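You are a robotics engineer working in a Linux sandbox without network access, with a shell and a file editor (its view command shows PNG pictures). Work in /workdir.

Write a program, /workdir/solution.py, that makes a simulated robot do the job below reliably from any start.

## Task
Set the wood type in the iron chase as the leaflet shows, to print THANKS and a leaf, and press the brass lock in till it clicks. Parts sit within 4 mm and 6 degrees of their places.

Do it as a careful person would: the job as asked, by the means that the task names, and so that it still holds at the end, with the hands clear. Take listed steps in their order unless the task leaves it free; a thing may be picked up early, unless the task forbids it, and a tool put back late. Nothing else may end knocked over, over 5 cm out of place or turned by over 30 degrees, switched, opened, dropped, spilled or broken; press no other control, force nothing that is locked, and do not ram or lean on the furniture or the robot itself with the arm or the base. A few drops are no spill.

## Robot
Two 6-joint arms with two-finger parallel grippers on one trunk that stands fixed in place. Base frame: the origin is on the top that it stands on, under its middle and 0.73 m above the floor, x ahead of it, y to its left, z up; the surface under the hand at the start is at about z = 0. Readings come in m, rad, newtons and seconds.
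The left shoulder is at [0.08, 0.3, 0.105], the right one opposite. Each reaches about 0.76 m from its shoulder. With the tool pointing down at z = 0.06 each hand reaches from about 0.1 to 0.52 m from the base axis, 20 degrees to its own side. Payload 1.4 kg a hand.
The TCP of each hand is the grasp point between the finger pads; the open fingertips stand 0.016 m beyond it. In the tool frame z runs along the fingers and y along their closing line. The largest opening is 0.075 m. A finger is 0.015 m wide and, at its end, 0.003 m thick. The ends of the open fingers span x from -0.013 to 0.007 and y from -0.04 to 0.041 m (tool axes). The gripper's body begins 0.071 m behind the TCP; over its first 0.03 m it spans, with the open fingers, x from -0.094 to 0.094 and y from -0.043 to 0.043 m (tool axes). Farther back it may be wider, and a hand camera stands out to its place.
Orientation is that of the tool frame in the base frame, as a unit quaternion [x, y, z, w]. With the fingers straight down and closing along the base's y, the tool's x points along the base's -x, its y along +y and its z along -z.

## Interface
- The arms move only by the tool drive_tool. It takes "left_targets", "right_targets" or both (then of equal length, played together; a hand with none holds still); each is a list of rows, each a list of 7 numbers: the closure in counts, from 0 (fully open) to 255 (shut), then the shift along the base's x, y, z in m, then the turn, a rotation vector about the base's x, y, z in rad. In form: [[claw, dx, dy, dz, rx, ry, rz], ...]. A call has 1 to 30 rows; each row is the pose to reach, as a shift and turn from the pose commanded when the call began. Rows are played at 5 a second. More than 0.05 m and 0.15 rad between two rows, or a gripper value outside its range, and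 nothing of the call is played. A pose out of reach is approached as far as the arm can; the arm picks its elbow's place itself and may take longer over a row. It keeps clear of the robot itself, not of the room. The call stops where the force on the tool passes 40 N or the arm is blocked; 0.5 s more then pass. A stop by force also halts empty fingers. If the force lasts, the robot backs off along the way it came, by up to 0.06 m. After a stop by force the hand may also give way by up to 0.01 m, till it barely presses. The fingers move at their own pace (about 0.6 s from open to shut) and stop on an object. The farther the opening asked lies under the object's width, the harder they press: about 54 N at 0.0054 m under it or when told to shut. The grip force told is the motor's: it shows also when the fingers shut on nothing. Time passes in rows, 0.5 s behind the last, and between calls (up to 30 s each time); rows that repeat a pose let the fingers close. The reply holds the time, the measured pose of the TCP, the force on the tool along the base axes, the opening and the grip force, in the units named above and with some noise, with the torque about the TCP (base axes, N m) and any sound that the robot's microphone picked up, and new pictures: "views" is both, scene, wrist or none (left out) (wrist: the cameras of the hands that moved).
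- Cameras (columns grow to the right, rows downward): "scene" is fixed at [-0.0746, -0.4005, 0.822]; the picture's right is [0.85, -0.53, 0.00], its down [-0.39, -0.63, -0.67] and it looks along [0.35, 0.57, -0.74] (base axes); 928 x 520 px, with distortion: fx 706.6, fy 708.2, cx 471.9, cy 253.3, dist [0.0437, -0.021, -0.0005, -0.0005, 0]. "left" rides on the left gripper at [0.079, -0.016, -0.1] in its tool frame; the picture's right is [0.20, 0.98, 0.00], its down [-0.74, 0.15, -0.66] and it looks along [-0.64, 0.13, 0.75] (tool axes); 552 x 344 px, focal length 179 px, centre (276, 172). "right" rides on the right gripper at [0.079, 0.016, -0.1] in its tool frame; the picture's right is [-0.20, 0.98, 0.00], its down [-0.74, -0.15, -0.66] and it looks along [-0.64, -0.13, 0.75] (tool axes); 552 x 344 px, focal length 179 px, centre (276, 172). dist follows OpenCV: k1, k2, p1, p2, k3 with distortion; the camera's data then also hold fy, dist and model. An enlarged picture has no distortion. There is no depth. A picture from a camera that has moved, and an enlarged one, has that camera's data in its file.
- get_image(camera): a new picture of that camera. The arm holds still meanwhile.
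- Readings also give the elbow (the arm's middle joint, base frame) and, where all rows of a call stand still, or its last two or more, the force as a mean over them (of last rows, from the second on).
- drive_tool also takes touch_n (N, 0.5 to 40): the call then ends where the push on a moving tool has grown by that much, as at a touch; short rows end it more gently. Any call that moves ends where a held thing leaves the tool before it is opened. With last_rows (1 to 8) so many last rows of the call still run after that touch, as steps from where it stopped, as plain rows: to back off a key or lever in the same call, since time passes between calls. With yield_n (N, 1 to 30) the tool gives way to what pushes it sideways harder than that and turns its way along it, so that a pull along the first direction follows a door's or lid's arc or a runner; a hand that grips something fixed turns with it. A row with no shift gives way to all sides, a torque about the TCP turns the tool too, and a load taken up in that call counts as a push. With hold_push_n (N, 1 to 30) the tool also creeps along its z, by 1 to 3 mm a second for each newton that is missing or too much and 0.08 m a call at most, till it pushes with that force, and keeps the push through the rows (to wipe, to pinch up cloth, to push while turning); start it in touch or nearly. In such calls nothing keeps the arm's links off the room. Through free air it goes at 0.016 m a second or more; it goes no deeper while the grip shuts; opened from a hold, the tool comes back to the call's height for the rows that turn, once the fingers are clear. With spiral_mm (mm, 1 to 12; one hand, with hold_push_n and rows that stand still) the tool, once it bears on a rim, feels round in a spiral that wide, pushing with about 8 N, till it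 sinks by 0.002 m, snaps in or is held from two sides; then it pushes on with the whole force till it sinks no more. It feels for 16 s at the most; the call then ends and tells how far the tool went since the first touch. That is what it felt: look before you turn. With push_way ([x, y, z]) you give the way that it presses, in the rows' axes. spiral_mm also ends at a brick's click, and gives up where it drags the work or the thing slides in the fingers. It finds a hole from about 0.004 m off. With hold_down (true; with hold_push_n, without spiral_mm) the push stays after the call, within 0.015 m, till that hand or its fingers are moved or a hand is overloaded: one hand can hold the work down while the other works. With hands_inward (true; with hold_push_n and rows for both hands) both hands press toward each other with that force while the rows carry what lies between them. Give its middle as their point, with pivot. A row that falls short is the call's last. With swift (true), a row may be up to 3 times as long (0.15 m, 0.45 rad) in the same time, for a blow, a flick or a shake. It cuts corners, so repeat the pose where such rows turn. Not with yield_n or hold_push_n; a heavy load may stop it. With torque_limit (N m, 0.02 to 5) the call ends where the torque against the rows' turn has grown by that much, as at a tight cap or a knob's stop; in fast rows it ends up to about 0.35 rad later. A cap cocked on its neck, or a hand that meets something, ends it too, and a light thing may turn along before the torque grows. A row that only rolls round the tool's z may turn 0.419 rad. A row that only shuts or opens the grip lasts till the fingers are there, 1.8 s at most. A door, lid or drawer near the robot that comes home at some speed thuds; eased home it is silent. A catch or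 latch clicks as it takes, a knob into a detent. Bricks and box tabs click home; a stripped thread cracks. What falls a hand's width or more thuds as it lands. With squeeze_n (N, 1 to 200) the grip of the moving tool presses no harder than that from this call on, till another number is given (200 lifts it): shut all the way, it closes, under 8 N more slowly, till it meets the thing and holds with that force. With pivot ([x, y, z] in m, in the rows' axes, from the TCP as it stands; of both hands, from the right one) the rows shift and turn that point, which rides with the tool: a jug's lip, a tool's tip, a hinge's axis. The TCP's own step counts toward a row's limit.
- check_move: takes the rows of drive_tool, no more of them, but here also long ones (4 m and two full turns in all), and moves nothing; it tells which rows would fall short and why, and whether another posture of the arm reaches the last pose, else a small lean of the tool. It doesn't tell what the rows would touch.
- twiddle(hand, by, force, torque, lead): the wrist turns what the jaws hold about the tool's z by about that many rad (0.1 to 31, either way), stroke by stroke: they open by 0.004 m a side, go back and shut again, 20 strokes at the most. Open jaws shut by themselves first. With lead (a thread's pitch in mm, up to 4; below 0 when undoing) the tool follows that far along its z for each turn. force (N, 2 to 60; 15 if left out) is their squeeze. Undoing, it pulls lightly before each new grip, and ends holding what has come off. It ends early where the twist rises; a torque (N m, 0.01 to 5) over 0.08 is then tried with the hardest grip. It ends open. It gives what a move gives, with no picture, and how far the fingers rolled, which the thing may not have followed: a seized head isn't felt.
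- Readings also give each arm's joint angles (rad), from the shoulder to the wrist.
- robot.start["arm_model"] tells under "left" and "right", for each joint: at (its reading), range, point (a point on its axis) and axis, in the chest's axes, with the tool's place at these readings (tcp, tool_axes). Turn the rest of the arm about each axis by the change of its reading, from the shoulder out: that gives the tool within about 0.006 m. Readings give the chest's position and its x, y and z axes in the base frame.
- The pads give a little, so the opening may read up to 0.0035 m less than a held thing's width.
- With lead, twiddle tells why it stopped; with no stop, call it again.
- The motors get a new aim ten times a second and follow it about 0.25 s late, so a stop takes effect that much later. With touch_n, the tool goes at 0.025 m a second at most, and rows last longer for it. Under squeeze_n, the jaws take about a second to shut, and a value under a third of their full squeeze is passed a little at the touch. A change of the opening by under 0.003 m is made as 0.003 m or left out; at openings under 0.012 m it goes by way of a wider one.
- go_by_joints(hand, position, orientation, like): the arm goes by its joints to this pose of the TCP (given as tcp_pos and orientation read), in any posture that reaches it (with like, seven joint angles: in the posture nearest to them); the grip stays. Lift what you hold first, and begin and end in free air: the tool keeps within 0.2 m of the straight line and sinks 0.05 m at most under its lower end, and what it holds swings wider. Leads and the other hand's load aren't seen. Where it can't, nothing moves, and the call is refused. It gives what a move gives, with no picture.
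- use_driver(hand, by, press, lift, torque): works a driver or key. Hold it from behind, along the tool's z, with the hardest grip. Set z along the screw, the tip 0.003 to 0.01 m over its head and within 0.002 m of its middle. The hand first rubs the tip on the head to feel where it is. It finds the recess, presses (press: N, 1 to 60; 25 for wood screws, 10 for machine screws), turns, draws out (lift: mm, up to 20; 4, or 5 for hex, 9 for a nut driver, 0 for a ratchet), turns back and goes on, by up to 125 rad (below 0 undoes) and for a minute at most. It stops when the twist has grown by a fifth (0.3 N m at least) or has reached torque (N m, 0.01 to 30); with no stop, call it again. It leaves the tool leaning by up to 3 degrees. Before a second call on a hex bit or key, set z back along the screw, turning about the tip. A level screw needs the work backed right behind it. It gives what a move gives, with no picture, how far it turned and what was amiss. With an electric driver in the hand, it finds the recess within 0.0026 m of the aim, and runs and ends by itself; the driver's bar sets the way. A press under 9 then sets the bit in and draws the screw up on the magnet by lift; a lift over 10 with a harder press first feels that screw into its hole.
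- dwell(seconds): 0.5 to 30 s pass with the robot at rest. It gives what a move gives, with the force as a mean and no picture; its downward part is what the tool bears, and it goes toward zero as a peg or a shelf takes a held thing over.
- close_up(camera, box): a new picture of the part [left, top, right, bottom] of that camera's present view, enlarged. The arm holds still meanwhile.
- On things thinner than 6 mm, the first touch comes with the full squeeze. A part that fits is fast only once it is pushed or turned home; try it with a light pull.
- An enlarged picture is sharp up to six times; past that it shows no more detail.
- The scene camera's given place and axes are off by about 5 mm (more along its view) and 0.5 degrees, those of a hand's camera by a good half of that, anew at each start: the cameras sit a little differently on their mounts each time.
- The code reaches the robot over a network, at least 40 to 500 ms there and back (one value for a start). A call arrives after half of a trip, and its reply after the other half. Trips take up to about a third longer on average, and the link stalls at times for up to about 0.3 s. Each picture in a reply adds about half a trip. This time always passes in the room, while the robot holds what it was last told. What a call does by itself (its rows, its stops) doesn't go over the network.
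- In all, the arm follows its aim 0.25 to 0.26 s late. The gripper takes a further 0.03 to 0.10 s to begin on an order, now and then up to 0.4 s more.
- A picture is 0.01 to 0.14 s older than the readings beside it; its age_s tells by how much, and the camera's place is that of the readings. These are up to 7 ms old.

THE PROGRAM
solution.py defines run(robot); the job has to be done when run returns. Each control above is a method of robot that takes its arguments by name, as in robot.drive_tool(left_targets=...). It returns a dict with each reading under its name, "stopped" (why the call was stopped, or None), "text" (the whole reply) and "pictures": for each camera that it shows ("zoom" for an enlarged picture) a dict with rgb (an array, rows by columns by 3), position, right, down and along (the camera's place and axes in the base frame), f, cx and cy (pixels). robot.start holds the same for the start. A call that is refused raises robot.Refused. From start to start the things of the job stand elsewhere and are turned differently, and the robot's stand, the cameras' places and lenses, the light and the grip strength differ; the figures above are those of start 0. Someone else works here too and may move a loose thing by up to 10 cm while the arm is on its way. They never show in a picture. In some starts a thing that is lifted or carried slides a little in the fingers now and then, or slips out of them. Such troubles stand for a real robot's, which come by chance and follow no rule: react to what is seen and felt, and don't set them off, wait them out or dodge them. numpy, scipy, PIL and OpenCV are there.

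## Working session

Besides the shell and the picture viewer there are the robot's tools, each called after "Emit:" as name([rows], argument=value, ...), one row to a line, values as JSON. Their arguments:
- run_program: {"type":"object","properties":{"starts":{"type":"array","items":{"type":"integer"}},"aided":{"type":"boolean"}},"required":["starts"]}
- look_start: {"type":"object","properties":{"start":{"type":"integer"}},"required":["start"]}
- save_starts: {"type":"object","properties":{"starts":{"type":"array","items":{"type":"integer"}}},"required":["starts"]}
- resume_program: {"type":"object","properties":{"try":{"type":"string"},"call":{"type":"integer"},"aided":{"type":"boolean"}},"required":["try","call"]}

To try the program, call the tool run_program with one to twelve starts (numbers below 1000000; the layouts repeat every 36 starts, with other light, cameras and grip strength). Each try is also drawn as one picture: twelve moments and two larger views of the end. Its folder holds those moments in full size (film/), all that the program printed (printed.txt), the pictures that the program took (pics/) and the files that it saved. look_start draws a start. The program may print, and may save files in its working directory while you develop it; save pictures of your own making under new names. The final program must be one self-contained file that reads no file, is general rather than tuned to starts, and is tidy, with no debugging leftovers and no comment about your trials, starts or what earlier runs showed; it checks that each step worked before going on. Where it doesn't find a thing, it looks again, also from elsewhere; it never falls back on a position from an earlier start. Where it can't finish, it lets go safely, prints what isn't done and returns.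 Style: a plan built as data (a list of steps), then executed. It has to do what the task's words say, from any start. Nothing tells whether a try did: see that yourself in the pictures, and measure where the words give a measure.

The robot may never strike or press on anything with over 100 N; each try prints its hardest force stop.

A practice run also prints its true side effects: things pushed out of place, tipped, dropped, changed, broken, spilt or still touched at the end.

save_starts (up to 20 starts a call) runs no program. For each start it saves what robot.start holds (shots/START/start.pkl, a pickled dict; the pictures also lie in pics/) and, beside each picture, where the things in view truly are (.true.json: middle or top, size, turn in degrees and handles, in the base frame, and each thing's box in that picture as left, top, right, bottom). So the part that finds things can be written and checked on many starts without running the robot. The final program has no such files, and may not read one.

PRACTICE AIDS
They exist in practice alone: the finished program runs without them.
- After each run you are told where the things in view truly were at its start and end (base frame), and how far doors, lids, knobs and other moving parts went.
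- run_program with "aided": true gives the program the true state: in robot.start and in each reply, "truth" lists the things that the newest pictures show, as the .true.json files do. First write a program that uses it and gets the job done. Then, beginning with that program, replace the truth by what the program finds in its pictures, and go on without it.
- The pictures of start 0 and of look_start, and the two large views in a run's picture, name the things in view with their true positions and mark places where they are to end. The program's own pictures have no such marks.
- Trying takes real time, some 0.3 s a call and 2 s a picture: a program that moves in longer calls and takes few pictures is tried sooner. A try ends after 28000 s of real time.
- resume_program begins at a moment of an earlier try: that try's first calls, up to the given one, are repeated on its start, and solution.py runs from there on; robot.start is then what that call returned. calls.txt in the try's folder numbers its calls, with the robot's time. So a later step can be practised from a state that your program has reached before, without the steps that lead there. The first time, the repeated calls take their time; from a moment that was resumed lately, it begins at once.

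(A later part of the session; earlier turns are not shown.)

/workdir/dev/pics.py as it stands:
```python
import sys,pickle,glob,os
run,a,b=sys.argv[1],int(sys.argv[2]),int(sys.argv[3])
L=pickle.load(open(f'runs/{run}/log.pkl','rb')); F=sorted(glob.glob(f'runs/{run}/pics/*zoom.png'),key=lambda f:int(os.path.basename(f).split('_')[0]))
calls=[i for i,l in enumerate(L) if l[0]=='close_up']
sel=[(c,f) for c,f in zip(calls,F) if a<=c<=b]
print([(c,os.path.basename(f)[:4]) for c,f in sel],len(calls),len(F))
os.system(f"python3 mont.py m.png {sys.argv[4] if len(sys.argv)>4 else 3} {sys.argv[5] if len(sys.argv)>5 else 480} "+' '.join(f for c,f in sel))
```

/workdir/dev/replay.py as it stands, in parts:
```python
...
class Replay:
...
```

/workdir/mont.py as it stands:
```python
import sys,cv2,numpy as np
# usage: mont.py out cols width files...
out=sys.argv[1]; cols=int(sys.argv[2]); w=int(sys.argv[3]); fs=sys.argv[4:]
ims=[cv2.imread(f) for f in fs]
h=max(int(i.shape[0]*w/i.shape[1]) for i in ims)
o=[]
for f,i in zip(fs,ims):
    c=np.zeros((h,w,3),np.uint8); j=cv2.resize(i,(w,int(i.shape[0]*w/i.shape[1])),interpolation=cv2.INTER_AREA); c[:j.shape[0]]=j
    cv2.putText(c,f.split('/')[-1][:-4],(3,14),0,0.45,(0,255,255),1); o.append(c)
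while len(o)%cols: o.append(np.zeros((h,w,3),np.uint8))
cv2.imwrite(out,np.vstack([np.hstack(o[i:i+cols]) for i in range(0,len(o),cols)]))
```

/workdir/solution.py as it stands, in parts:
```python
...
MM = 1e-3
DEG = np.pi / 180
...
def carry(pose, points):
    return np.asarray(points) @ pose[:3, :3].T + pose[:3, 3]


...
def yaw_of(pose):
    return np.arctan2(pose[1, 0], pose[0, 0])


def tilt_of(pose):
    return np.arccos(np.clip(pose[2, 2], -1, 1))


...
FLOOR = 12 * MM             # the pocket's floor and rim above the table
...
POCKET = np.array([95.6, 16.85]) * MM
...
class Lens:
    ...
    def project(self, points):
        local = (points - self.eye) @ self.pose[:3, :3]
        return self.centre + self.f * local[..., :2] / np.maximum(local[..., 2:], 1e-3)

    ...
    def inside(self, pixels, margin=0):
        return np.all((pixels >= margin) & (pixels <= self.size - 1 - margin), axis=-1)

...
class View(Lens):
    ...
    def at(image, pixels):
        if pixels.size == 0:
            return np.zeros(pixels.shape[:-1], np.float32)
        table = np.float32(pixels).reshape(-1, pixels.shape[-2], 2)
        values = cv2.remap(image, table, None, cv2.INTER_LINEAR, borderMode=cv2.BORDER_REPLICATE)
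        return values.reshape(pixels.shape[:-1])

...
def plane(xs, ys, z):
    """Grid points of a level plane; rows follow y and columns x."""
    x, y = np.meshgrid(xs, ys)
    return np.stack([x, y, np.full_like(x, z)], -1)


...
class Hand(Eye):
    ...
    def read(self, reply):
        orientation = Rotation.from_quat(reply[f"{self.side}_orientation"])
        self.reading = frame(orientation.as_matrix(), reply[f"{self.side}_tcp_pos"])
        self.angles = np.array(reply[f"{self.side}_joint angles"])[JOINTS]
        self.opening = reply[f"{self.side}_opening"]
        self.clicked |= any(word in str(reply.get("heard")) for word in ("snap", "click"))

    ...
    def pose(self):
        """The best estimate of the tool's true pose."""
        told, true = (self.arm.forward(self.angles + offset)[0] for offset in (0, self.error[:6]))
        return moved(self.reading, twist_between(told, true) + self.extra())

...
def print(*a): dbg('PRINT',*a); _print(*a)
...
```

Emit:
run_program(starts=[360,361,362,363,364,365,366,367,368,369,371,372], aided=true)

```text
start 360: the program ran to its end; ended at 513 s after 401 calls; force stops 0; side effects: none; picture: runs/031_start360/film.png
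truly, at the start (base frame, m): leaf block middle [0.288, 0.358, 0.012], turned -1.0 degrees; letter s block middle [0.245, -0.044, 0.012], turned 90.0 degrees; letter k block middle [0.233, 0.159, 0.012], turned 44.0 degrees; letter n block middle [0.433, 0.181, 0.012], turned 67.0 degrees; letter a block middle [0.228, 0.091, 0.012], turned 36.0 degrees; letter h block middle [0.376, -0.1, 0.012], turned -167.0 degrees; letter t block middle [0.426, 0.309, 0.012], turned 128.0 degrees; brass lock middle [0.255, 0.238, 0.011], turned -138.0 degrees; leaf pane middle [0.365, -0.307, 0.01], turned -165.0 degrees; leaf pane middle [0.48, -0.307, 0.01], turned 35.0 degrees; leaf pane middle [0.345, -0.235, 0.01], turned 91.0 degrees; leaf pane middle [0.479, -0.228, 0.01], turned 134.0 degrees; leaf pane middle [0.25, -0.329, 0.01], turned 74.0 degrees; iron chase middle [0.34, 0.11, 0.012], turned -90.0 degrees; large silicone mat middle [0.36, -0.49, 0.001], turned -90.0 degrees; leaf frame middle [0.36, -0.492, 0.006], turned -90.0 degrees
truly, at the end (base frame, m): leaf block middle [0.34, 0.19, 0.024], turned -90.0 degrees; letter s block middle [0.341, 0.165, 0.024], turned 90.0 degrees; letter k block middle [0.341, 0.144, 0.024], turned -90.0 degrees; letter n block middle [0.341, 0.121, 0.024], turned 90.0 degrees; letter a block middle [0.34, 0.096, 0.024], turned -90.0 degrees; letter h block middle [0.34, 0.072, 0.024], turned -90.0 degrees; letter t block middle [0.34, 0.05, 0.024], turned -90.0 degrees; brass lock middle [0.34, 0.026, 0.023], turned 89.0 degrees; leaf pane middle [0.25, -0.329, 0.01], turned 74.0 degrees; leaf pane middle [0.237, -0.241, 0.01], turned 89.0 degrees; leaf pane middle [0.365, -0.307, 0.01], turned -165.0 degrees; leaf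 pane middle [0.345, -0.235, 0.01], turned 91.0 degrees; iron chase middle [0.34, 0.11, 0.012], turned -90.0 degrees; large silicone mat middle [0.36, -0.49, 0.001], turned -90.0 degrees; leaf frame middle [0.36, -0.492, 0.006], turned -90.0 degrees; leaf pane middle [0.48, -0.307, 0.01], turned 35.0 degrees
S: the S is no longer at (0.255, -0.040, 0.000); trying again
The type is set and the lock has clicked home.

start 361: the program ran to its end; ended at 416 s after 400 calls; force stops 0; side effects: none; picture: runs/031_start361/film.png
truly, at the start (base frame, m): leaf block middle [0.298, 0.357, 0.012], turned 142.0 degrees; letter s block middle [0.096, -0.049, 0.012], turned 43.0 degrees; letter k block middle [0.392, 0.09, 0.012], turned -158.0 degrees; letter n block middle [0.387, -0.054, 0.012], turned 128.0 degrees; letter a block middle [0.18, 0.123, 0.012], turned -36.0 degrees; letter h block middle [0.073, 0.141, 0.012], turned 10.0 degrees; letter t block middle [0.236, -0.052, 0.012], turned -97.0 degrees; brass lock middle [0.379, 0.201, 0.011], turned -173.0 degrees; leaf pane middle [0.43, -0.307, 0.01], turned 35.0 degrees; leaf pane middle [0.429, -0.228, 0.01], turned 134.0 degrees; leaf pane middle [0.315, -0.307, 0.01], turned -165.0 degrees; leaf pane middle [0.295, -0.235, 0.01], turned 91.0 degrees; iron chase middle [0.29, 0.11, 0.012], turned -90.0 degrees; thanks type leaflet middle [0.534, 0.096, 0.133], turned -94.0 degrees; large silicone mat middle [0.31, -0.49, 0.001], turned -90.0 degrees; leaf frame middle [0.31, -0.492, 0.006], turned -90.0 degrees
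truly, at the end (base frame, m): leaf block middle [0.291, 0.19, 0.024], turned -90.0 degrees; letter s block middle [0.291, 0.165, 0.024], turned 90.0 degrees; letter k block middle [0.291, 0.144, 0.024], turned -90.0 degrees; letter n block middle [0.291, 0.121, 0.024], turned 90.0 degrees; letter a block middle [0.29, 0.096, 0.024], turned -90.0 degrees; letter h block middle [0.29, 0.072, 0.024], turned -90.0 degrees; letter t block middle [0.29, 0.05, 0.024], turned -90.0 degrees; brass lock middle [0.29, 0.026, 0.023], turned 89.0 degrees; leaf pane middle [0.315, -0.307, 0.01], turned -165.0 degrees; leaf pane middle [0.2, -0.329, 0.01], turned 74.0 degrees; leaf pane middle [0.295, -0.235, 0.01], turned 91.0 degrees; leaf pane middle [0.187, -0.241, 0.01], turned 89.0 degrees; leaf pane middle [0.43, -0.307, 0.01], turned 35.0 degrees; leaf pane middle [0.429, -0.228, 0.01], turned 134.0 degrees; iron chase middle [0.29, 0.11, 0.012], turned -90.0 degrees; large silicone mat middle [0.31, -0.49, 0.001], turned -90.0 degrees
The type is set and the lock has clicked home.

start 362: the program ran to its end; ended at 623 s after 413 calls; force stops 0; side effects: none; picture: runs/031_start362/film.png
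truly, at the start (base frame, m): leaf block middle [0.412, 0.302, 0.012], turned -179.0 degrees; letter s block middle [0.325, -0.021, 0.012], turned -131.0 degrees; letter k block middle [0.203, 0.211, 0.012], turned 173.0 degrees; letter n block middle [0.411, 0.125, 0.012], turned -148.0 degrees; letter a block middle [0.469, -0.048, 0.012], turned 100.0 degrees; letter h block middle [0.259, 0.243, 0.012], turned -142.0 degrees; letter t block middle [0.218, -0.003, 0.012], turned -111.0 degrees; brass lock middle [0.273, 0.41, 0.011], turned 29.0 degrees; iron chase middle [0.34, 0.21, 0.012], turned -90.0 degrees; leaf pane middle [0.365, -0.207, 0.01], turned -165.0 degrees; leaf frame middle [0.36, -0.392, 0.006], turned -90.0 degrees; large silicone mat middle [0.36, -0.39, 0.001], turned -90.0 degrees; leaf pane middle [0.48, -0.207, 0.01], turned 35.0 degrees; leaf pane middle [0.25, -0.229, 0.01], turned 74.0 degrees; thanks type leaflet middle [0.59, 0.214, 0.133], turned -101.0 degrees; leaf pane middle [0.345, -0.135, 0.01], turned 91.0 degrees
truly, at the end (base frame, m): leaf block middle [0.34, 0.29, 0.024], turned -90.0 degrees; letter s block middle [0.341, 0.265, 0.024], turned 90.0 degrees; letter k block middle [0.34, 0.244, 0.024], turned -90.0 degrees; letter n block middle [0.34, 0.221, 0.024], turned 90.0 degrees; letter a block middle [0.341, 0.197, 0.024], turned -90.0 degrees; letter h block middle [0.34, 0.172, 0.024], turned 90.0 degrees; letter t block middle [0.341, 0.15, 0.024], turned -90.0 degrees; brass lock middle [0.34, 0.126, 0.023], turned -90.0 degrees; leaf pane middle [0.25, -0.229, 0.01], turned 74.0 degrees; iron chase middle [0.34, 0.21, 0.012], turned -90.0 degrees; leaf frame middle [0.36, -0.392, 0.006], turned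 -90.0 degrees; large silicone mat middle [0.36, -0.39, 0.001], turned -90.0 degrees; leaf pane middle [0.365, -0.207, 0.01], turned -165.0 degrees; leaf pane middle [0.237, -0.141, 0.01], turned 89.0 degrees; leaf pane middle [0.345, -0.135, 0.01], turned 91.0 degrees; leaf pane middle [0.244, -0.558, 0.01], turned -94.0 degrees
The type is set and the lock has clicked home.

start 363: the program ran to its end; ended at 615 s after 584 calls; force stops 0; side effects: none; picture: runs/031_start363/film.png
truly, at the start (base frame, m): leaf block middle [0.259, 0.179, 0.012], turned -60.0 degrees; letter s block middle [0.407, 0.247, 0.012], turned -179.0 degrees; letter n block middle [0.266, 0.305, 0.012], turned -61.0 degrees; letter a block middle [0.384, -0.008, 0.012], turned -4.0 degrees; letter h block middle [0.303, 0.467, 0.012], turned 176.0 degrees; letter t block middle [0.314, 0.516, 0.012], turned 178.0 degrees; brass lock middle [0.399, 0.088, 0.011], turned 16.0 degrees; iron chase middle [0.34, 0.26, 0.012], turned -90.0 degrees; leaf frame middle [0.36, -0.342, 0.006], turned -90.0 degrees; large silicone mat middle [0.36, -0.34, 0.001], turned -90.0 degrees; thanks type leaflet middle [0.577, 0.352, 0.133], turned -99.0 degrees; leaf pane middle [0.365, -0.157, 0.01], turned -165.0 degrees; leaf pane middle [0.48, -0.157, 0.01], turned 35.0 degrees; leaf pane middle [0.25, -0.179, 0.01], turned 74.0 degrees; leaf pane middle [0.345, -0.085, 0.01], turned 91.0 degrees; leaf pane middle [0.345, -0.526, 0.01], turned 38.0 degrees
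truly, at the end (base frame, m): leaf block middle [0.34, 0.34, 0.024], turned -90.0 degrees; letter s block middle [0.341, 0.315, 0.024], turned 90.0 degrees; letter k block middle [0.34, 0.294, 0.024], turned -90.0 degrees; letter n block middle [0.341, 0.271, 0.024], turned -90.0 degrees; letter a block middle [0.341, 0.247, 0.024], turned -90.0 degrees; letter h block middle [0.34, 0.222, 0.024], turned 90.0 degrees; letter t block middle [0.341, 0.2, 0.024], turned -90.0 degrees; brass lock middle [0.34, 0.176, 0.023], turned -90.0 degrees; iron chase middle [0.34, 0.26, 0.012], turned -90.0 degrees; leaf frame middle [0.36, -0.342, 0.006], turned -90.0 degrees; large silicone mat middle [0.36, -0.34, 0.001], turned -90.0 degrees; leaf pane middle [0.25, -0.179, 0.01], turned 74.0 degrees; leaf pane middle [0.365, -0.157, 0.01], turned -165.0 degrees; leaf pane middle [0.237, -0.091, 0.01], turned 89.0 degrees; leaf pane middle [0.244, -0.508, 0.01], turned -94.0 degrees; leaf pane middle [0.345, -0.085, 0.01], turned 91.0 degrees
leaf: the leaf stays on the chase's rim; trying again
N: the N is no longer at (0.272, 0.305, 0.000); trying again
T: the T does not sit as it should; trying again
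The type is set and the lock has clicked home.

start 364: the program ran to its end; ended at 465 s after 429 calls; force stops 0; side effects: none; picture: runs/031_start364/film.png
truly, at the start (base frame, m): leaf block middle [0.37, 0.155, 0.012], turned 60.0 degrees; letter s block middle [0.256, -0.051, 0.012], turned 51.0 degrees; letter k block middle [0.304, 0.257, 0.012], turned -97.0 degrees; letter n block middle [0.3, -0.133, 0.012], turned -47.0 degrees; letter a block middle [0.067, -0.105, 0.012], turned 31.0 degrees; letter h block middle [0.381, 0.216, 0.012], turned -144.0 degrees; letter t block middle [0.191, 0.064, 0.012], turned 61.0 degrees; brass lock middle [0.281, 0.37, 0.011], turned 123.0 degrees; leaf pane middle [0.43, -0.307, 0.01], turned 35.0 degrees; leaf pane middle [0.429, -0.228, 0.01], turned 134.0 degrees; leaf pane middle [0.315, -0.307, 0.01], turned -165.0 degrees; leaf pane middle [0.295, -0.235, 0.01], turned 91.0 degrees; leaf pane middle [0.2, -0.329, 0.01], turned 74.0 degrees; iron chase middle [0.29, 0.11, 0.012], turned -90.0 degrees; thanks type leaflet middle [0.528, 0.095, 0.133], turned -90.0 degrees; large silicone mat middle [0.31, -0.49, 0.001], turned -90.0 degrees
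truly, at the end (base frame, m): leaf block middle [0.29, 0.19, 0.024], turned -90.0 degrees; letter s block middle [0.291, 0.165, 0.024], turned -90.0 degrees; letter k block middle [0.291, 0.144, 0.024], turned -90.0 degrees; letter n block middle [0.291, 0.121, 0.024], turned -90.0 degrees; letter a block middle [0.291, 0.096, 0.024], turned -90.0 degrees; letter h block middle [0.29, 0.072, 0.024], turned 90.0 degrees; letter t block middle [0.29, 0.05, 0.024], turned -90.0 degrees; brass lock middle [0.29, 0.026, 0.023], turned 90.0 degrees; leaf pane middle [0.315, -0.307, 0.01], turned -165.0 degrees; leaf pane middle [0.2, -0.329, 0.01], turned 74.0 degrees; leaf pane middle [0.295, -0.235, 0.01], turned 91.0 degrees; leaf pane middle [0.187, -0.241, 0.01], turned 89.0 degrees; leaf pane middle [0.43, -0.307, 0.01], turned 35.0 degrees; iron chase middle [0.29, 0.11, 0.012], turned -90.0 degrees; large silicone mat middle [0.31, -0.49, 0.001], turned -90.0 degrees; leaf frame middle [0.31, -0.492, 0.006], turned -90.0 degrees
The type is set and the lock has clicked home.

start 365: the program ran to its end; ended at 478 s after 452 calls; force stops 0; side effects: none; picture: runs/031_start365/film.png
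truly, at the start (base frame, m): leaf block middle [0.243, 0.286, 0.012], turned 3.0 degrees; letter s block middle [0.319, -0.083, 0.012], turned -93.0 degrees; letter k block middle [0.297, 0.401, 0.012], turned -176.0 degrees; letter n block middle [0.165, 0.043, 0.012], turned -52.0 degrees; letter a block middle [0.418, 0.118, 0.012], turned -152.0 degrees; letter h block middle [0.102, 0.142, 0.012], turned 146.0 degrees; letter t block middle [0.384, 0.285, 0.012], turned 116.0 degrees; brass lock middle [0.266, 0.229, 0.011], turned 118.0 degrees; leaf pane middle [0.365, -0.307, 0.01], turned -165.0 degrees; leaf pane middle [0.48, -0.307, 0.01], turned 35.0 degrees; leaf pane middle [0.345, -0.235, 0.01], turned 91.0 degrees; leaf pane middle [0.479, -0.228, 0.01], turned 134.0 degrees; iron chase middle [0.34, 0.11, 0.012], turned -90.0 degrees; large silicone mat middle [0.36, -0.49, 0.001], turned -90.0 degrees; leaf frame middle [0.36, -0.492, 0.006], turned -90.0 degrees; thanks type leaflet middle [0.57, 0.123, 0.133], turned -92.0 degrees
truly, at the end (base frame, m): leaf block middle [0.341, 0.19, 0.024], turned -90.0 degrees; letter s block middle [0.341, 0.165, 0.024], turned -90.0 degrees; letter k block middle [0.341, 0.144, 0.024], turned -90.0 degrees; letter n block middle [0.34, 0.121, 0.024], turned -90.0 degrees; letter a block middle [0.341, 0.096, 0.024], turned -90.0 degrees; letter h block middle [0.341, 0.072, 0.024], turned 90.0 degrees; letter t block middle [0.34, 0.05, 0.024], turned -90.0 degrees; brass lock middle [0.34, 0.026, 0.023], turned -90.0 degrees; leaf pane middle [0.25, -0.329, 0.01], turned 74.0 degrees; leaf pane middle [0.237, -0.241, 0.01], turned 89.0 degrees; leaf pane middle [0.365, -0.307, 0.01], turned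 -165.0 degrees; leaf pane middle [0.345, -0.235, 0.01], turned 91.0 degrees; iron chase middle [0.34, 0.11, 0.012], turned -90.0 degrees; large silicone mat middle [0.36, -0.49, 0.001], turned -90.0 degrees; leaf frame middle [0.36, -0.492, 0.006], turned -90.0 degrees; leaf pane middle [0.48, -0.307, 0.01], turned 35.0 degrees
lock: the lock is no longer at (0.266, 0.230, 0.000); trying again
The type is set and the lock has clicked home.

start 366: the program ran to its end; ended at 130 s after 126 calls; force stops 0; side effects: none; picture: runs/031_start366/film.png
truly, at the start (base frame, m): leaf block middle [0.174, 0.015, 0.012], turned 96.0 degrees; letter s block middle [0.293, -0.065, 0.012], turned 161.0 degrees; letter k block middle [0.347, 0.321, 0.012], turned 18.0 degrees; letter n block middle [0.33, -0.013, 0.012], turned -81.0 degrees; letter a block middle [0.147, 0.12, 0.012], turned 30.0 degrees; letter h block middle [0.411, 0.059, 0.012], turned -167.0 degrees; letter t block middle [0.253, 0.239, 0.012], turned -56.0 degrees; brass lock middle [0.435, -0.063, 0.011], turned -131.0 degrees; leaf pane middle [0.365, -0.257, 0.01], turned -165.0 degrees; leaf pane middle [0.48, -0.257, 0.01], turned 35.0 degrees; thanks type leaflet middle [0.546, 0.265, 0.133], turned -89.0 degrees; leaf pane middle [0.345, -0.185, 0.01], turned 91.0 degrees; iron chase middle [0.34, 0.16, 0.012], turned -90.0 degrees; leaf pane middle [0.479, -0.178, 0.01], turned 134.0 degrees; leaf pane middle [0.25, -0.279, 0.01], turned 74.0 degrees; large silicone mat middle [0.36, -0.44, 0.001], turned -90.0 degrees
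truly, at the end (base frame, m): leaf block middle [0.174, 0.015, 0.012], turned 96.0 degrees; letter s block middle [0.293, -0.065, 0.012], turned 161.0 degrees; letter k block middle [0.347, 0.321, 0.012], turned 18.0 degrees; letter n block middle [0.33, -0.013, 0.012], turned -81.0 degrees; letter a block middle [0.147, 0.12, 0.012], turned 30.0 degrees; letter h block middle [0.411, 0.059, 0.012], turned -167.0 degrees; letter t block middle [0.253, 0.239, 0.012], turned -56.0 degrees; brass lock middle [0.435, -0.063, 0.011], turned -131.0 degrees; leaf pane middle [0.365, -0.257, 0.01], turned -165.0 degrees; leaf pane middle [0.25, -0.279, 0.01], turned 74.0 degrees; leaf pane middle [0.345, -0.185, 0.01], turned 91.0 degrees; large silicone mat middle [0.36, -0.44, 0.001], turned -90.0 degrees; leaf frame middle [0.36, -0.442, 0.006], turned -90.0 degrees; leaf pane middle [0.48, -0.257, 0.01], turned 35.0 degrees; leaf pane middle [0.237, -0.191, 0.01], turned 89.0 degrees; leaf pane middle [0.479, -0.178, 0.01], turned 134.0 degrees
survey: from close by, no chase shows at (0.582, 0.337, 0.000); trying again
survey: the left hand has no clear way to (0.260, 0.300, 0.110); trying again
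Stopped: the left hand has no clear way to (0.260, 0.300, 0.110). Not done: survey, set leaf, set S, set K, set N, set A, set H, set T, proofread, set lock, press lock, inspect.
While clearing the hands: the left hand has no clear way to (0.260, 0.300, 0.110)
While clearing the hands: the left hand has no clear way to (0.260, 0.300, 0.110)
While clearing the hands: the left hand has no clear way to (0.260, 0.300, 0.110)
While clearing the hands: the left hand has no clear way to (0.260, 0.300, 0.110)
While clearing the hands: the left hand has no clear way to (0.260, 0.300, 0.110)

start 367: the program ran to its end; ended at 501 s after 464 calls; force stops 0; side effects: none; picture: runs/031_start367/film.png
truly, at the start (base frame, m): leaf block middle [0.39, 0.329, 0.012], turned -100.0 degrees; letter s block middle [0.276, 0.115, 0.012], turned 178.0 degrees; letter k block middle [0.191, 0.115, 0.012], turned 142.0 degrees; letter n block middle [0.511, -0.101, 0.012], turned -110.0 degrees; letter a block middle [0.218, -0.063, 0.012], turned 130.0 degrees; letter h block middle [0.264, 0.261, 0.012], turned 78.0 degrees; letter t block middle [0.235, 0.343, 0.012], turned 93.0 degrees; brass lock middle [0.183, -0.206, 0.011], turned -75.0 degrees; leaf pane middle [0.365, -0.307, 0.01], turned -165.0 degrees; leaf pane middle [0.48, -0.307, 0.01], turned 35.0 degrees; leaf pane middle [0.345, -0.235, 0.01], turned 91.0 degrees; leaf pane middle [0.479, -0.228, 0.01], turned 134.0 degrees; thanks type leaflet middle [0.543, 0.17, 0.133], turned -88.0 degrees; leaf pane middle [0.25, -0.329, 0.01], turned 74.0 degrees; leaf pane middle [0.237, -0.241, 0.01], turned 89.0 degrees; iron chase middle [0.34, 0.11, 0.012], turned -90.0 degrees
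truly, at the end (base frame, m): leaf block middle [0.34, 0.19, 0.024], turned -90.0 degrees; letter s block middle [0.341, 0.165, 0.024], turned 90.0 degrees; letter k block middle [0.341, 0.144, 0.024], turned -90.0 degrees; letter n block middle [0.34, 0.121, 0.024], turned 90.0 degrees; letter a block middle [0.341, 0.096, 0.024], turned -90.0 degrees; letter h block middle [0.34, 0.072, 0.024], turned -90.0 degrees; letter t block middle [0.34, 0.05, 0.024], turned -91.0 degrees; brass lock middle [0.34, 0.026, 0.023], turned -90.0 degrees; leaf pane middle [0.25, -0.329, 0.01], turned 74.0 degrees; leaf pane middle [0.237, -0.241, 0.01], turned 89.0 degrees; leaf pane middle [0.365, -0.307, 0.01], turned -165.0 degrees; leaf pane middle [0.345, -0.235, 0.01], turned 91.0 degrees; iron chase middle [0.34, 0.11, 0.012], turned -90.0 degrees; large silicone mat middle [0.36, -0.49, 0.001], turned -90.0 degrees; leaf frame middle [0.36, -0.492, 0.006], turned -90.0 degrees; leaf pane middle [0.48, -0.307, 0.01], turned 35.0 degrees
The type is set and the lock has clicked home.

start 368: the program ran to its end; ended at 405 s after 382 calls; force stops 0; side effects: none; picture: runs/031_start368/film.png
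truly, at the start (base frame, m): leaf block middle [0.301, 0.396, 0.012], turned -1.0 degrees; letter s block middle [0.307, -0.081, 0.012], turned 48.0 degrees; letter k block middle [0.389, 0.22, 0.012], turned -66.0 degrees; letter n block middle [0.188, 0.377, 0.012], turned 166.0 degrees; letter a block middle [0.183, 0.228, 0.012], turned 127.0 degrees; letter h block middle [0.394, 0.417, 0.012], turned 124.0 degrees; letter t block middle [0.238, 0.038, 0.012], turned -129.0 degrees; brass lock middle [0.39, 0.087, 0.011], turned -78.0 degrees; leaf pane middle [0.43, -0.207, 0.01], turned 35.0 degrees; leaf pane middle [0.315, -0.207, 0.01], turned -165.0 degrees; leaf frame middle [0.31, -0.392, 0.006], turned -90.0 degrees; large silicone mat middle [0.31, -0.39, 0.001], turned -90.0 degrees; iron chase middle [0.29, 0.21, 0.012], turned -90.0 degrees; thanks type leaflet middle [0.532, 0.154, 0.133], turned -91.0 degrees; leaf pane middle [0.429, -0.128, 0.01], turned 134.0 degrees; leaf pane middle [0.295, -0.135, 0.01], turned 91.0 degrees
truly, at the end (base frame, m): leaf block middle [0.29, 0.29, 0.024], turned -90.0 degrees; letter s block middle [0.291, 0.265, 0.024], turned -90.0 degrees; letter k block middle [0.291, 0.244, 0.024], turned -90.0 degrees; letter n block middle [0.29, 0.221, 0.024], turned 90.0 degrees; letter a block middle [0.291, 0.196, 0.024], turned -90.0 degrees; letter h block middle [0.291, 0.172, 0.024], turned -90.0 degrees; letter t block middle [0.29, 0.15, 0.024], turned -90.0 degrees; brass lock middle [0.29, 0.126, 0.023], turned -90.0 degrees; iron chase middle [0.29, 0.21, 0.012], turned -90.0 degrees; leaf pane middle [0.2, -0.229, 0.01], turned 74.0 degrees; leaf frame middle [0.31, -0.392, 0.006], turned -90.0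 degrees; leaf pane middle [0.315, -0.207, 0.01], turned -165.0 degrees; large silicone mat middle [0.31, -0.39, 0.001], turned -90.0 degrees; leaf pane middle [0.295, -0.135, 0.01], turned 91.0 degrees; leaf pane middle [0.187, -0.141, 0.01], turned 89.0 degrees; leaf pane middle [0.429, -0.128, 0.01], turned 134.0 degrees
The type is set and the lock has clicked home.

start 369: the program ran to its end; ended at 548 s after 467 calls; force stops 0; side effects: none; picture: runs/031_start369/film.png
truly, at the start (base frame, m): leaf block middle [0.161, 0.247, 0.012], turned 142.0 degrees; letter s block middle [0.415, 0.151, 0.012], turned -21.0 degrees; letter k block middle [0.419, 0.097, 0.012], turned 101.0 degrees; letter n block middle [0.191, 0.113, 0.012], turned 58.0 degrees; letter a block middle [0.222, 0.05, 0.012], turned 126.0 degrees; letter h block middle [0.166, 0.305, 0.012], turned 145.0 degrees; letter t block middle [0.275, 0.4, 0.012], turned 61.0 degrees; brass lock middle [0.383, 0.309, 0.011], turned -164.0 degrees; leaf pane middle [0.365, -0.257, 0.01], turned -165.0 degrees; leaf pane middle [0.48, -0.257, 0.01], turned 35.0 degrees; leaf pane middle [0.345, -0.185, 0.01], turned 91.0 degrees; iron chase middle [0.34, 0.16, 0.012], turned -90.0 degrees; leaf pane middle [0.479, -0.178, 0.01], turned 134.0 degrees; leaf pane middle [0.25, -0.279, 0.01], turned 74.0 degrees; large silicone mat middle [0.36, -0.44, 0.001], turned -90.0 degrees; leaf frame middle [0.36, -0.442, 0.006], turned -90.0 degrees
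truly, at the end (base frame, m): leaf block middle [0.34, 0.24, 0.024], turned -90.0 degrees; letter s block middle [0.34, 0.215, 0.024], turned -90.0 degrees; letter k block middle [0.34, 0.194, 0.024], turned -90.0 degrees; letter n block middle [0.341, 0.171, 0.024], turned 90.0 degrees; letter a block middle [0.341, 0.146, 0.024], turned -90.0 degrees; letter h block middle [0.34, 0.122, 0.024], turned -90.0 degrees; letter t block middle [0.34, 0.1, 0.024], turned -90.0 degrees; brass lock middle [0.34, 0.076, 0.023], turned 89.0 degrees; leaf pane middle [0.25, -0.279, 0.01], turned 74.0 degrees; leaf pane middle [0.237, -0.191, 0.01], turned 89.0 degrees; leaf pane middle [0.365, -0.257, 0.01], turned -165.0 degrees; leaf pane middle [0.345, -0.185, 0.01], turned 91.0 degrees; iron chase middle [0.34, 0.16, 0.012], turned -90.0 degrees; leaf frame middle [0.36, -0.442, 0.006], turned -90.0 degrees; large silicone mat middle [0.36, -0.44, 0.001], turned -90.0 degrees; leaf pane middle [0.48, -0.257, 0.01], turned 35.0 degrees
K: the K is no longer at (0.426, 0.095, 0.000); trying again
The type is set and the lock has clicked home.

start 371: the program ran to its end; ended at 618 s after 468 calls; force stops 0; side effects: none; picture: runs/031_start371/film.png
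truly, at the start (base frame, m): leaf block middle [0.391, 0.012, 0.012], turned 34.0 degrees; letter s block middle [0.219, -0.099, 0.012], turned 36.0 degrees; letter k block middle [0.163, 0.184, 0.012], turned -49.0 degrees; letter n block middle [0.201, 0.044, 0.012], turned -129.0 degrees; letter a block middle [0.32, -0.135, 0.012], turned -9.0 degrees; letter h block middle [0.166, 0.245, 0.012], turned -34.0 degrees; letter t block middle [0.223, 0.364, 0.012], turned 166.0 degrees; brass lock middle [0.348, 0.289, 0.011], turned -138.0 degrees; leaf pane middle [0.43, -0.307, 0.01], turned 35.0 degrees; leaf pane middle [0.429, -0.228, 0.01], turned 134.0 degrees; leaf pane middle [0.315, -0.307, 0.01], turned -165.0 degrees; leaf pane middle [0.295, -0.235, 0.01], turned 91.0 degrees; thanks type leaflet middle [0.551, 0.159, 0.133], turned -91.0 degrees; iron chase middle [0.29, 0.11, 0.012], turned -90.0 degrees; large silicone mat middle [0.31, -0.49, 0.001], turned -90.0 degrees; leaf frame middle [0.31, -0.492, 0.006], turned -90.0 degrees
truly, at the end (base frame, m): leaf block middle [0.291, 0.19, 0.024], turned -90.0 degrees; letter s block middle [0.291, 0.165, 0.024], turned -90.0 degrees; letter k block middle [0.291, 0.144, 0.024], turned -90.0 degrees; letter n block middle [0.291, 0.121, 0.024], turned 90.0 degrees; letter a block middle [0.29, 0.096, 0.024], turned -90.0 degrees; letter h block middle [0.291, 0.072, 0.024], turned 90.0 degrees; letter t block middle [0.29, 0.05, 0.024], turned -90.0 degrees; brass lock middle [0.29, 0.026, 0.023], turned 90.0 degrees; leaf pane middle [0.2, -0.329, 0.01], turned 74.0 degrees; leaf pane middle [0.315, -0.307, 0.01], turned -165.0 degrees; leaf pane middle [0.295, -0.235, 0.01], turned 91.0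 degrees; leaf pane middle [0.187, -0.241, 0.01], turned 89.0 degrees; leaf pane middle [0.43, -0.307, 0.01], turned 35.0 degrees; iron chase middle [0.29, 0.11, 0.012], turned -90.0 degrees; large silicone mat middle [0.31, -0.49, 0.001], turned -90.0 degrees; leaf frame middle [0.31, -0.492, 0.006], turned -90.0 degrees
The type is set and the lock has clicked home.

start 372: the program ran to its end; ended at 421 s after 383 calls; force stops 0; side effects: none; picture: runs/031_start372/film.png
truly, at the start (base frame, m): leaf block middle [0.258, 0.105, 0.012], turned 106.0 degrees; letter s block middle [0.196, 0.147, 0.012], turned -133.0 degrees; letter k block middle [0.251, 0.418, 0.012], turned -41.0 degrees; letter n block middle [0.23, 0.212, 0.012], turned -37.0 degrees; letter a block middle [0.346, -0.002, 0.012], turned 34.0 degrees; letter t block middle [0.345, 0.376, 0.012], turned -67.0 degrees; brass lock middle [0.124, 0.01, 0.011], turned -2.0 degrees; iron chase middle [0.34, 0.21, 0.012], turned -90.0 degrees; leaf pane middle [0.365, -0.207, 0.01], turned -165.0 degrees; thanks type leaflet middle [0.545, 0.246, 0.133], turned -79.0 degrees; leaf frame middle [0.36, -0.392, 0.006], turned -90.0 degrees; large silicone mat middle [0.36, -0.39, 0.001], turned -90.0 degrees; leaf pane middle [0.48, -0.207, 0.01], turned 35.0 degrees; leaf pane middle [0.345, -0.135, 0.01], turned 91.0 degrees; leaf pane middle [0.479, -0.128, 0.01], turned 134.0 degrees; leaf pane middle [0.237, -0.141, 0.01], turned 89.0 degrees
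truly, at the end (base frame, m): leaf block middle [0.34, 0.29, 0.024], turned -90.0 degrees; letter s block middle [0.341, 0.265, 0.024], turned 90.0 degrees; letter k block middle [0.341, 0.244, 0.024], turned -90.0 degrees; letter n block middle [0.341, 0.221, 0.024], turned -90.0 degrees; letter a block middle [0.341, 0.196, 0.024], turned -90.0 degrees; letter h block middle [0.34, 0.172, 0.024], turned 90.0 degrees; letter t block middle [0.34, 0.15, 0.024], turned -90.0 degrees; brass lock middle [0.34, 0.126, 0.023], turned 90.0 degrees; leaf pane middle [0.25, -0.229, 0.01], turned 74.0 degrees; iron chase middle [0.34, 0.21, 0.012], turned -90.0 degrees; leaf frame middle [0.36, -0.392, 0.006], turned -90.0 degrees; large silicone mat middle [0.36, -0.39, 0.001], turned -90.0 degrees; leaf pane middle [0.365, -0.207, 0.01], turned -165.0 degrees; leaf pane middle [0.237, -0.141, 0.01], turned 89.0 degrees; leaf pane middle [0.345, -0.135, 0.01], turned 91.0 degrees; leaf pane middle [0.48, -0.207, 0.01], turned 35.0 degrees
The type is set and the lock has clicked home.
```

```bash
cd /workdir; cut -c1-200 runs/031_start366/dbg.txt | grep -v "fall short" | head -70; python3 dev/pics.py 031_start366 0 24 3 480
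```

```text
[5] study scene  reg False chase None leaflet None walls [] []
[10] study left (313,48,109 35d t180) reg False chase None leaflet None walls [] []
[11] study scene  reg False chase None leaflet None walls [] []
[15] study left (347,229,114 -146d t178) reg True chase (582,337,0 -103d t0) leaflet (469,290,0 -3d t0) walls [] [0.17]
[16] study scene  reg False chase (582,337,0 -103d t0) leaflet (469,290,0 -3d t0) walls [] [0.17]
[19] study left (387,381,110 168d t180) reg False chase (582,337,0 -103d t0) leaflet (469,290,0 -3d t0) walls [] [0.17]
[22] study left (383,323,108 -176d t179) reg False chase (582,337,0 -103d t0) leaflet (469,290,0 -3d t0) walls [] [0.17]
[25] study left (320,396,110 167d t180) reg False chase (582,337,0 -103d t0) leaflet (469,290,0 -3d t0) walls [] [0.17]
[29] study left (172,-112,113 5d t180) reg False chase (582,337,0 -103d t0) leaflet (469,290,0 -3d t0) walls [] [0.17]
[30] study scene  reg False chase (582,337,0 -103d t0) leaflet (469,290,0 -3d t0) walls [] [0.17]
[34] study left (407,391,107 -165d t180) reg False chase (582,337,0 -103d t0) leaflet (469,290,0 -3d t0) walls [] [0.17]
[35] study scene  reg False chase (582,337,0 -103d t0) leaflet (469,290,0 -3d t0) walls [] [0.17]
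[41] study right (297,-12,111 -130d t179) reg False chase (582,337,0 -103d t0) leaflet (469,290,0 -3d t0) walls [] [0.17]
[45] study right (418,-300,107 130d t179) reg False chase (582,337,0 -103d t0) leaflet (469,290,0 -3d t0) walls [] [0.17]
[46] study scene  reg False chase (582,337,0 -103d t0) leaflet (469,290,0 -3d t0) walls [] [0.17]
[49] study right (207,-553,109 70d t180) reg False chase (582,337,0 -103d t0) leaflet (469,290,0 -3d t0) walls [] [0.17]
[50] study scene  reg False chase (582,337,0 -103d t0) leaflet (469,290,0 -3d t0) walls [] [0.17]
[54] study right (430,-82,113 110d t179) reg False chase (582,337,0 -103d t0) leaflet (469,290,0 -3d t0) walls [] [0.17]
[55] study scene  reg False chase (582,337,0 -103d t0) leaflet (469,290,0 -3d t0) walls [] [0.17]
[59] study right (328,-388,119 -154d t178) reg True chase (582,337,0 -103d t0) leaflet (469,290,0 -3d t0) walls [] [0.17]
[60] study scene  reg False chase (582,337,0 -103d t0) leaflet (469,290,0 -3d t0) walls [] [0.17]
[64] STOPPED stopped in row 8 (left hand): the arm was blocked (forearm on something outside); the commanded pose is now the measured one
[66] STOPPED stopped in row 8 (left hand): the arm was blocked (forearm on something outside); the commanded pose is now the measured one
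[68] STOPPED stopped in row 4 (left hand): the arm was blocked (forearm on something outside); the commanded pose is now the measured one
[70] STOPPED stopped in row 6 (left hand): the arm was blocked (forearm on something outside); the commanded pose is now the measured one
[72] STOPPED stopped in row 5 (left hand): the arm was blocked (forearm on something outside); the commanded pose is now the measured one
[74] STOPPED stopped in row 8 (left hand): the arm was blocked (forearm on something outside); the commanded pose is now the measured one
[84] PRINT survey: from close by, no chase shows at (0.582, 0.337, 0.000); trying again
[90] PRINT survey: the left hand has no clear way to (0.260, 0.300, 0.110); trying again
[96] PRINT Stopped: the left hand has no clear way to (0.260, 0.300, 0.110). Not done: survey, set leaf, set S, set K, set N, set A, set H, set T, proofread, set lock, press lock, inspect.
[102] PRINT While clearing the hands: the left hand has no clear way to (0.260, 0.300, 0.110)
[108] PRINT While clearing the hands: the left hand has no clear way to (0.260, 0.300, 0.110)
[114] PRINT While clearing the hands: the left hand has no clear way to (0.260, 0.300, 0.110)
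[120] PRINT While clearing the hands: the left hand has no clear way to (0.260, 0.300, 0.110)
[126] PRINT While clearing the hands: the left hand has no clear way to (0.260, 0.300, 0.110)
[126] cpu 19 pics 26
[(2, '002_'), (4, '004_'), (5, '005_'), (9, '011_'), (10, '012_'), (11, '013_'), (15, '018_'), (16, '019_'), (19, '023_'), (22, '027_')] 26 26
```

View /workdir/m.png

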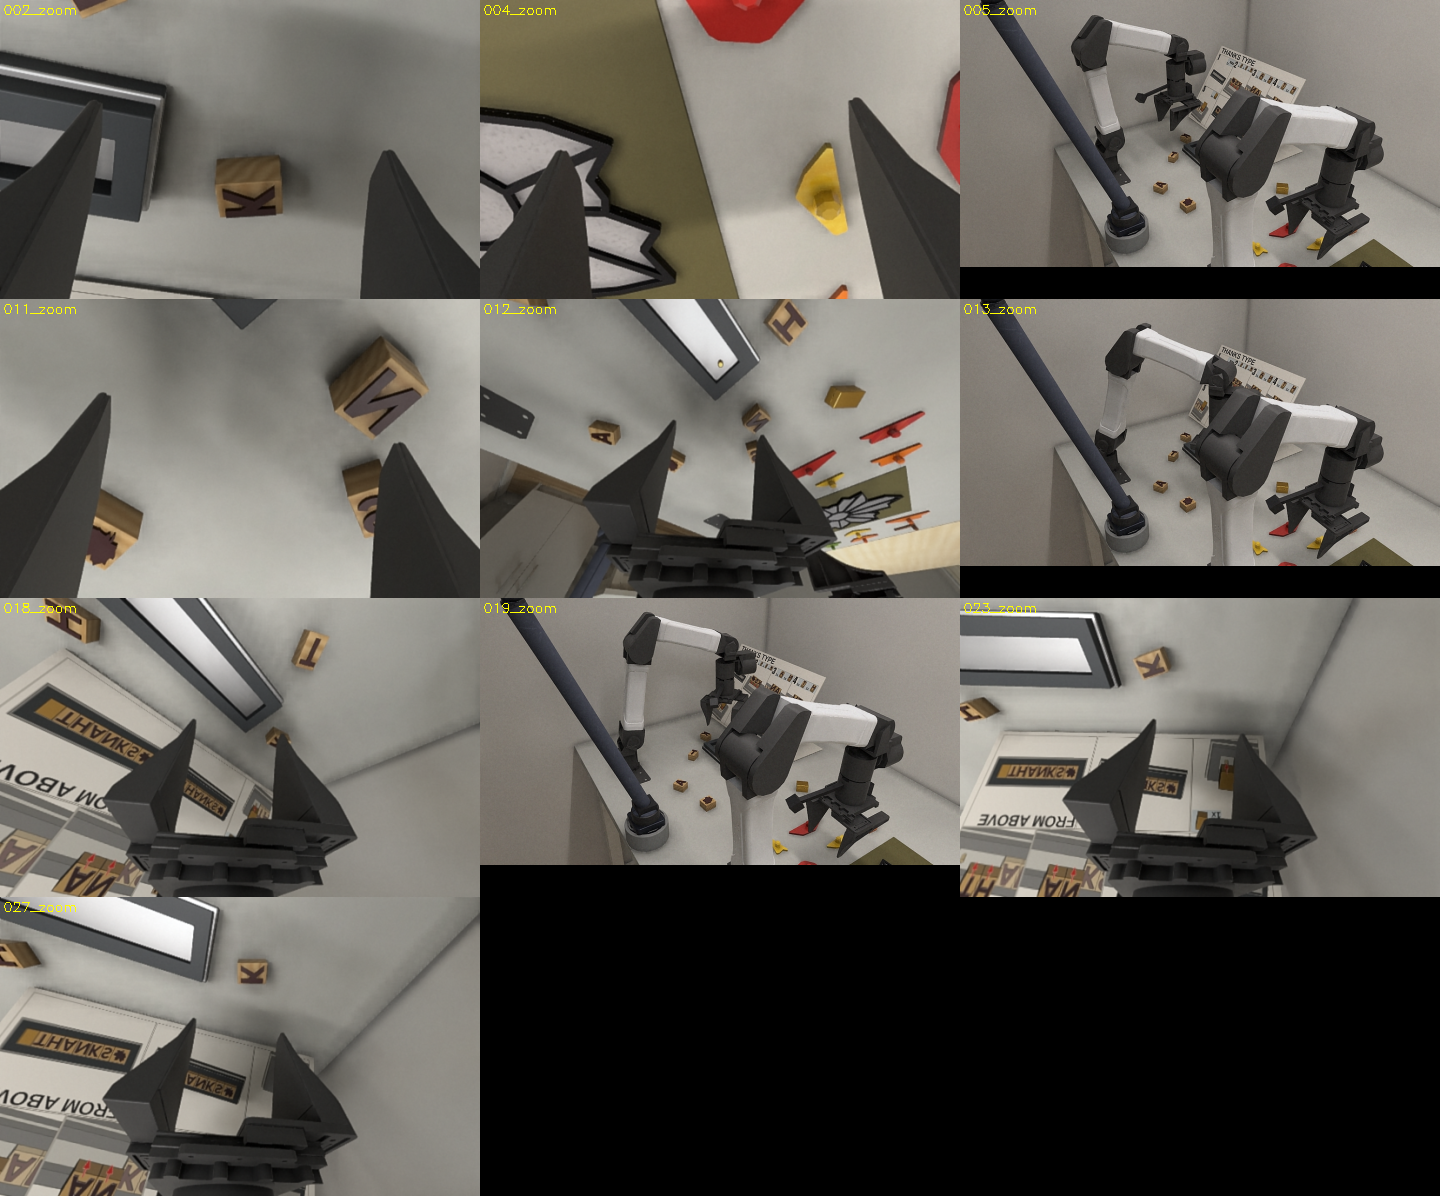

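```bash
cd /workdir && for d in runs/0{2[3-9],3}*_start*; do s=${d##*start}; echo "$((s%36)) $(grep -m1 'study scene' $d/dbg.txt | grep -o 'reg [A-Za-z]*') $(grep -c 'study scene  reg True' $d/dbg.txt | sed 's/^[1-9].*/later/')"; done 2>/dev/null | sort -n | uniq -c | awk '{printf "%s:%s×%s(%s) ",$2,$4,$1,$5}'; echo; grep "fall short" runs/031_start366/dbg.txt | cut -c1-170 | tail -32 | head -12
cat > dev/t28.py <<'EOF'
"""all candidate fits of find_chase in replays up to the end of the survey"""
import sys; exec(open('/workdir/dev/replay.py').read())
for run in sys.argv[1:]:
    R=Replay('/workdir/runs/'+run,stop=60)
    g={'OFFLINE':True}; exec(open(f'/workdir/runs/{run}/solution.py').read().split('# ---- dev only')[0],g); g['print']=lambda *a:None
    fc=g['find_chase']; ft=g['fit']; globals().update({k:g[k] for k in 'tilt_of yaw_of carry plane DEG MM POCKET FLOOR'.split()})
    def find(view,tilt,near=None):
        fits=[]
        g['fit']=lambda *a,**k:(fits.append(ft(*a,**k)),fits[-1])[1]
        r=fc(view,tilt,near); g['fit']=ft
        for f in fits:
            if f.support>0.6 and f.count>100:
                px=view.project(carry(f.pose,plane(np.arange(-80,70,4)*MM,np.arange(-6,7,3)*MM,FLOOR).reshape(-1,3))); ok=view.inside(px)&(view.at(view.clear,px)>.5)
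                print(run,R.i,'S' if tilt<0.02 else 'H','*' if f is r else ' ',f'{f.support:.2f}/{f.count}',(f.pose[:3,3]/MM).round(),f'yaw {yaw_of(f.pose)/DEG:.0f} tilt {tilt_of(f.pose)/DEG:.1f}',f'wood {view.at(view.wood,px)[ok].mean():.2f} light {view.at(view.light,px)[ok].mean()/view.level:.2f} vis {ok.mean():.2f}',flush=True)
        return r
    g['find_chase']=find
    def stop(*a): raise End
    g['Job'].set=stop
    try: g['run'](R)
    except End as e: pass
EOF
python3 dev/t28.py 031_start366 031_start372 031_start363 030_start46 2>&1 | grep -v Warn
```

```text
0:True×2(later) 1:True×3(later) 2:True×2(later) 3:True×2(later) 4:True×3(later) 5:True×2(later) 6:False×1(0) 6:True×1(later) 7:True×3(later) 8:True×2(later) 9:True×3(later) 10:False×5(0) 10:False×5(later) 10:True×5(later) 11:True×3(later) 12:True×2(later) 13:True×2(later) 14:True×1(later) 15:True×1(later) 16:False×1(0) 16:True×2(later) 17:False×1(0) 17:True×3(later) 18:True×3(later) 19:True×3(later) 
[89] TEXT left hand would fall short: row 1, 2, 3, 4, 5, 6, 7 (row 1: joint 4 at its end (1 is at the shoulder); short by 0.025 m and 0.0 ra
[90] TEXT left hand would fall short: row 1, 2, 3, 4, 5, 6, 7 (row 1: joint 4 at its end (1 is at the shoulder); short by 0.025 m and 0.0 ra
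[92] TEXT left hand would fall short: row 2 (row 2: joint 4 at its end (1 is at the shoulder); short by 0.01 m and 0.07 rad; another posture
[93] TEXT left hand would fall short: row 1, 2, 3 (row 1: joint 4 at its end (1 is at the shoulder); short by 0.029 m and 0.0 rad; another p
[94] TEXT left hand would fall short: row 1, 2, 3 (row 1: joint 4 at its end (1 is at the shoulder); short by 0.024 m and 0.0 rad; another p
[95] TEXT left hand would fall short: row 1, 2, 3, 4, 5, 6, 7 (row 1: joint 4 at its end (1 is at the shoulder); short by 0.025 m and 0.0 ra
[96] TEXT left hand would fall short: row 1, 2, 3, 4, 5, 6, 7 (row 1: joint 4 at its end (1 is at the shoulder); short by 0.025 m and 0.0 ra
[98] TEXT left hand would fall short: row 2 (row 2: joint 4 at its end (1 is at the shoulder); short by 0.01 m and 0.07 rad; another posture
[99] TEXT left hand would fall short: row 1, 2, 3 (row 1: joint 4 at its end (1 is at the shoulder); short by 0.029 m and 0.0 rad; another p
[100] TEXT left hand would fall short: row 1, 2, 3 (row 1: joint 4 at its end (1 is at the shoulder); short by 0.024 m and 0.0 rad; another p
[101] TEXT left hand would fall short: row 1, 2, 3, 4, 5, 6, 7 (row 1: joint 4 at its end (1 is at the shoulder); short by 0.025 m and 0.0 ra
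[102] TEXT left hand would fall short: row 1, 2, 3, 4, 5, 6, 7 (row 1: joint 4 at its end (1 is at the shoulder); short by 0.025 m and 0.0 ra
031_start366 10 H   0.75/186 [ 356. -463.   -2.] yaw 177 tilt 1.4 wood 0.04 light 0.49 vis 0.84
031_start366 15 H * 0.81/501 [579. 332. -13.] yaw -103 tilt 2.3 wood 0.93 light 0.49 vis 0.81
031_start366 15 H   0.81/415 [338. 184.  -1.] yaw -92 tilt 1.0 wood 0.00 light 1.13 vis 1.00
031_start366 15 H   0.62/302 [601. 604. -87.] yaw -105 tilt 10.8 wood 0.16 light 0.66 vis 1.00
031_start366 19 H   0.62/349 [555. 240.   1.] yaw -100 tilt 3.5 wood 0.91 light 0.57 vis 0.31
031_start366 19 H   1.00/555 [336. 168.   0.] yaw -92 tilt 1.1 wood 0.00 light 1.43 vis 0.86
031_start366 22 H   0.65/461 [570. 294.  -2.] yaw -107 tilt 4.2 wood 0.81 light 0.43 vis 0.71
031_start366 22 H   1.00/340 [338. 168.   0.] yaw -92 tilt 1.7 wood 0.00 light 1.66 vis 0.71
031_start366 25 H   1.00/1023 [336. 166.  -1.] yaw -92 tilt 1.2 wood 0.00 light 1.06 vis 1.00
031_start366 25 H   0.70/763 [337. 218.   0.] yaw -92 tilt 1.1 wood 0.00 light 0.90 vis 1.00
031_start366 25 H   0.68/209 [569.  62.  -4.] yaw -85 tilt 2.4 wood 0.97 light 0.59 vis 0.41
031_start366 41 H   0.65/323 [554. 242.  21.] yaw -86 tilt 3.7 wood 0.59 light 0.51 vis 1.00
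031_start366 46 S   0.99/1153 [336. 163.  -1.] yaw -90 tilt 0.9 wood 0.00 light 0.59 vis 1.00
031_start366 50 S   0.99/1152 [336. 163.  -1.] yaw -90 tilt 0.9 wood 0.00 light 0.59 vis 1.00
031_start366 55 S   0.98/1150 [336. 163.  -1.] yaw -90 tilt 0.9 wood 0.00 light 0.58 vis 1.00
031_start366 59 H   0.64/363 [535. 285. -12.] yaw -86 tilt 10.4 wood 0.67 light 0.57 vis 1.00
031_start366 59 H * 0.71/346 [530. 340.  -8.] yaw -85 tilt 11.9 wood 0.69 light 0.52 vis 1.00
031_start366 60 S   0.99/1152 [338. 166.  -4.] yaw -90 tilt 0.9 wood 0.00 light 0.58 vis 1.00
031_start372 5 S * 0.99/1170 [338. 220.  -3.] yaw -90 tilt 0.2 wood 0.00 light 0.66 vis 1.00
031_start372 9 H * 1.00/965 [334. 215.  -2.] yaw -90 tilt 3.4 wood 0.00 light 0.62 vis 0.95
031_start372 9 H   0.78/739 [335. 261.  -3.] yaw -90 tilt 2.6 wood 0.00 light 0.52 vis 0.88
031_start372 9 H   0.71/474 [554. 310.   3.] yaw -94 tilt 1.1 wood 0.80 light 0.55 vis 0.83
031_start363 5 S * 0.98/1144 [345. 256.  -6.] yaw -90 tilt 0.4 wood 0.00 light 0.50 vis 1.00
031_start363 9 H * 0.99/947 [356. 251. -11.] yaw -91 tilt 3.1 wood 0.00 light 0.63 vis 0.91
030_start46 9 H   0.71/156 [  18. -698.   57.] yaw -101 tilt 4.2 wood 0.00 light 0.29 vis 0.37
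030_start46 15 H * 0.89/513 [281. 508.  -3.] yaw -88 tilt 0.9 wood 0.01 light 0.67 vis 1.00
030_start46 15 H   0.65/426 [288. 451.  10.] yaw -89 tilt 7.9 wood 0.01 light 0.60 vis 1.00
030_start46 15 H   0.84/543 [278. 532. -10.] yaw -88 tilt 1.9 wood 0.00 light 0.65 vis 1.00
030_start46 16 S * 0.91/465 [286. 522.   3.] yaw -90 tilt 0.6 wood 0.00 light 0.67 vis 1.00
030_start46 19 H * 1.00/940 [285. 515.   1.] yaw -88 tilt 1.6 wood 0.00 light 0.59 vis 0.80
030_start46 19 H   0.81/793 [287. 486.  -1.] yaw -87 tilt 1.7 wood 0.01 light 0.60 vis 0.91
```

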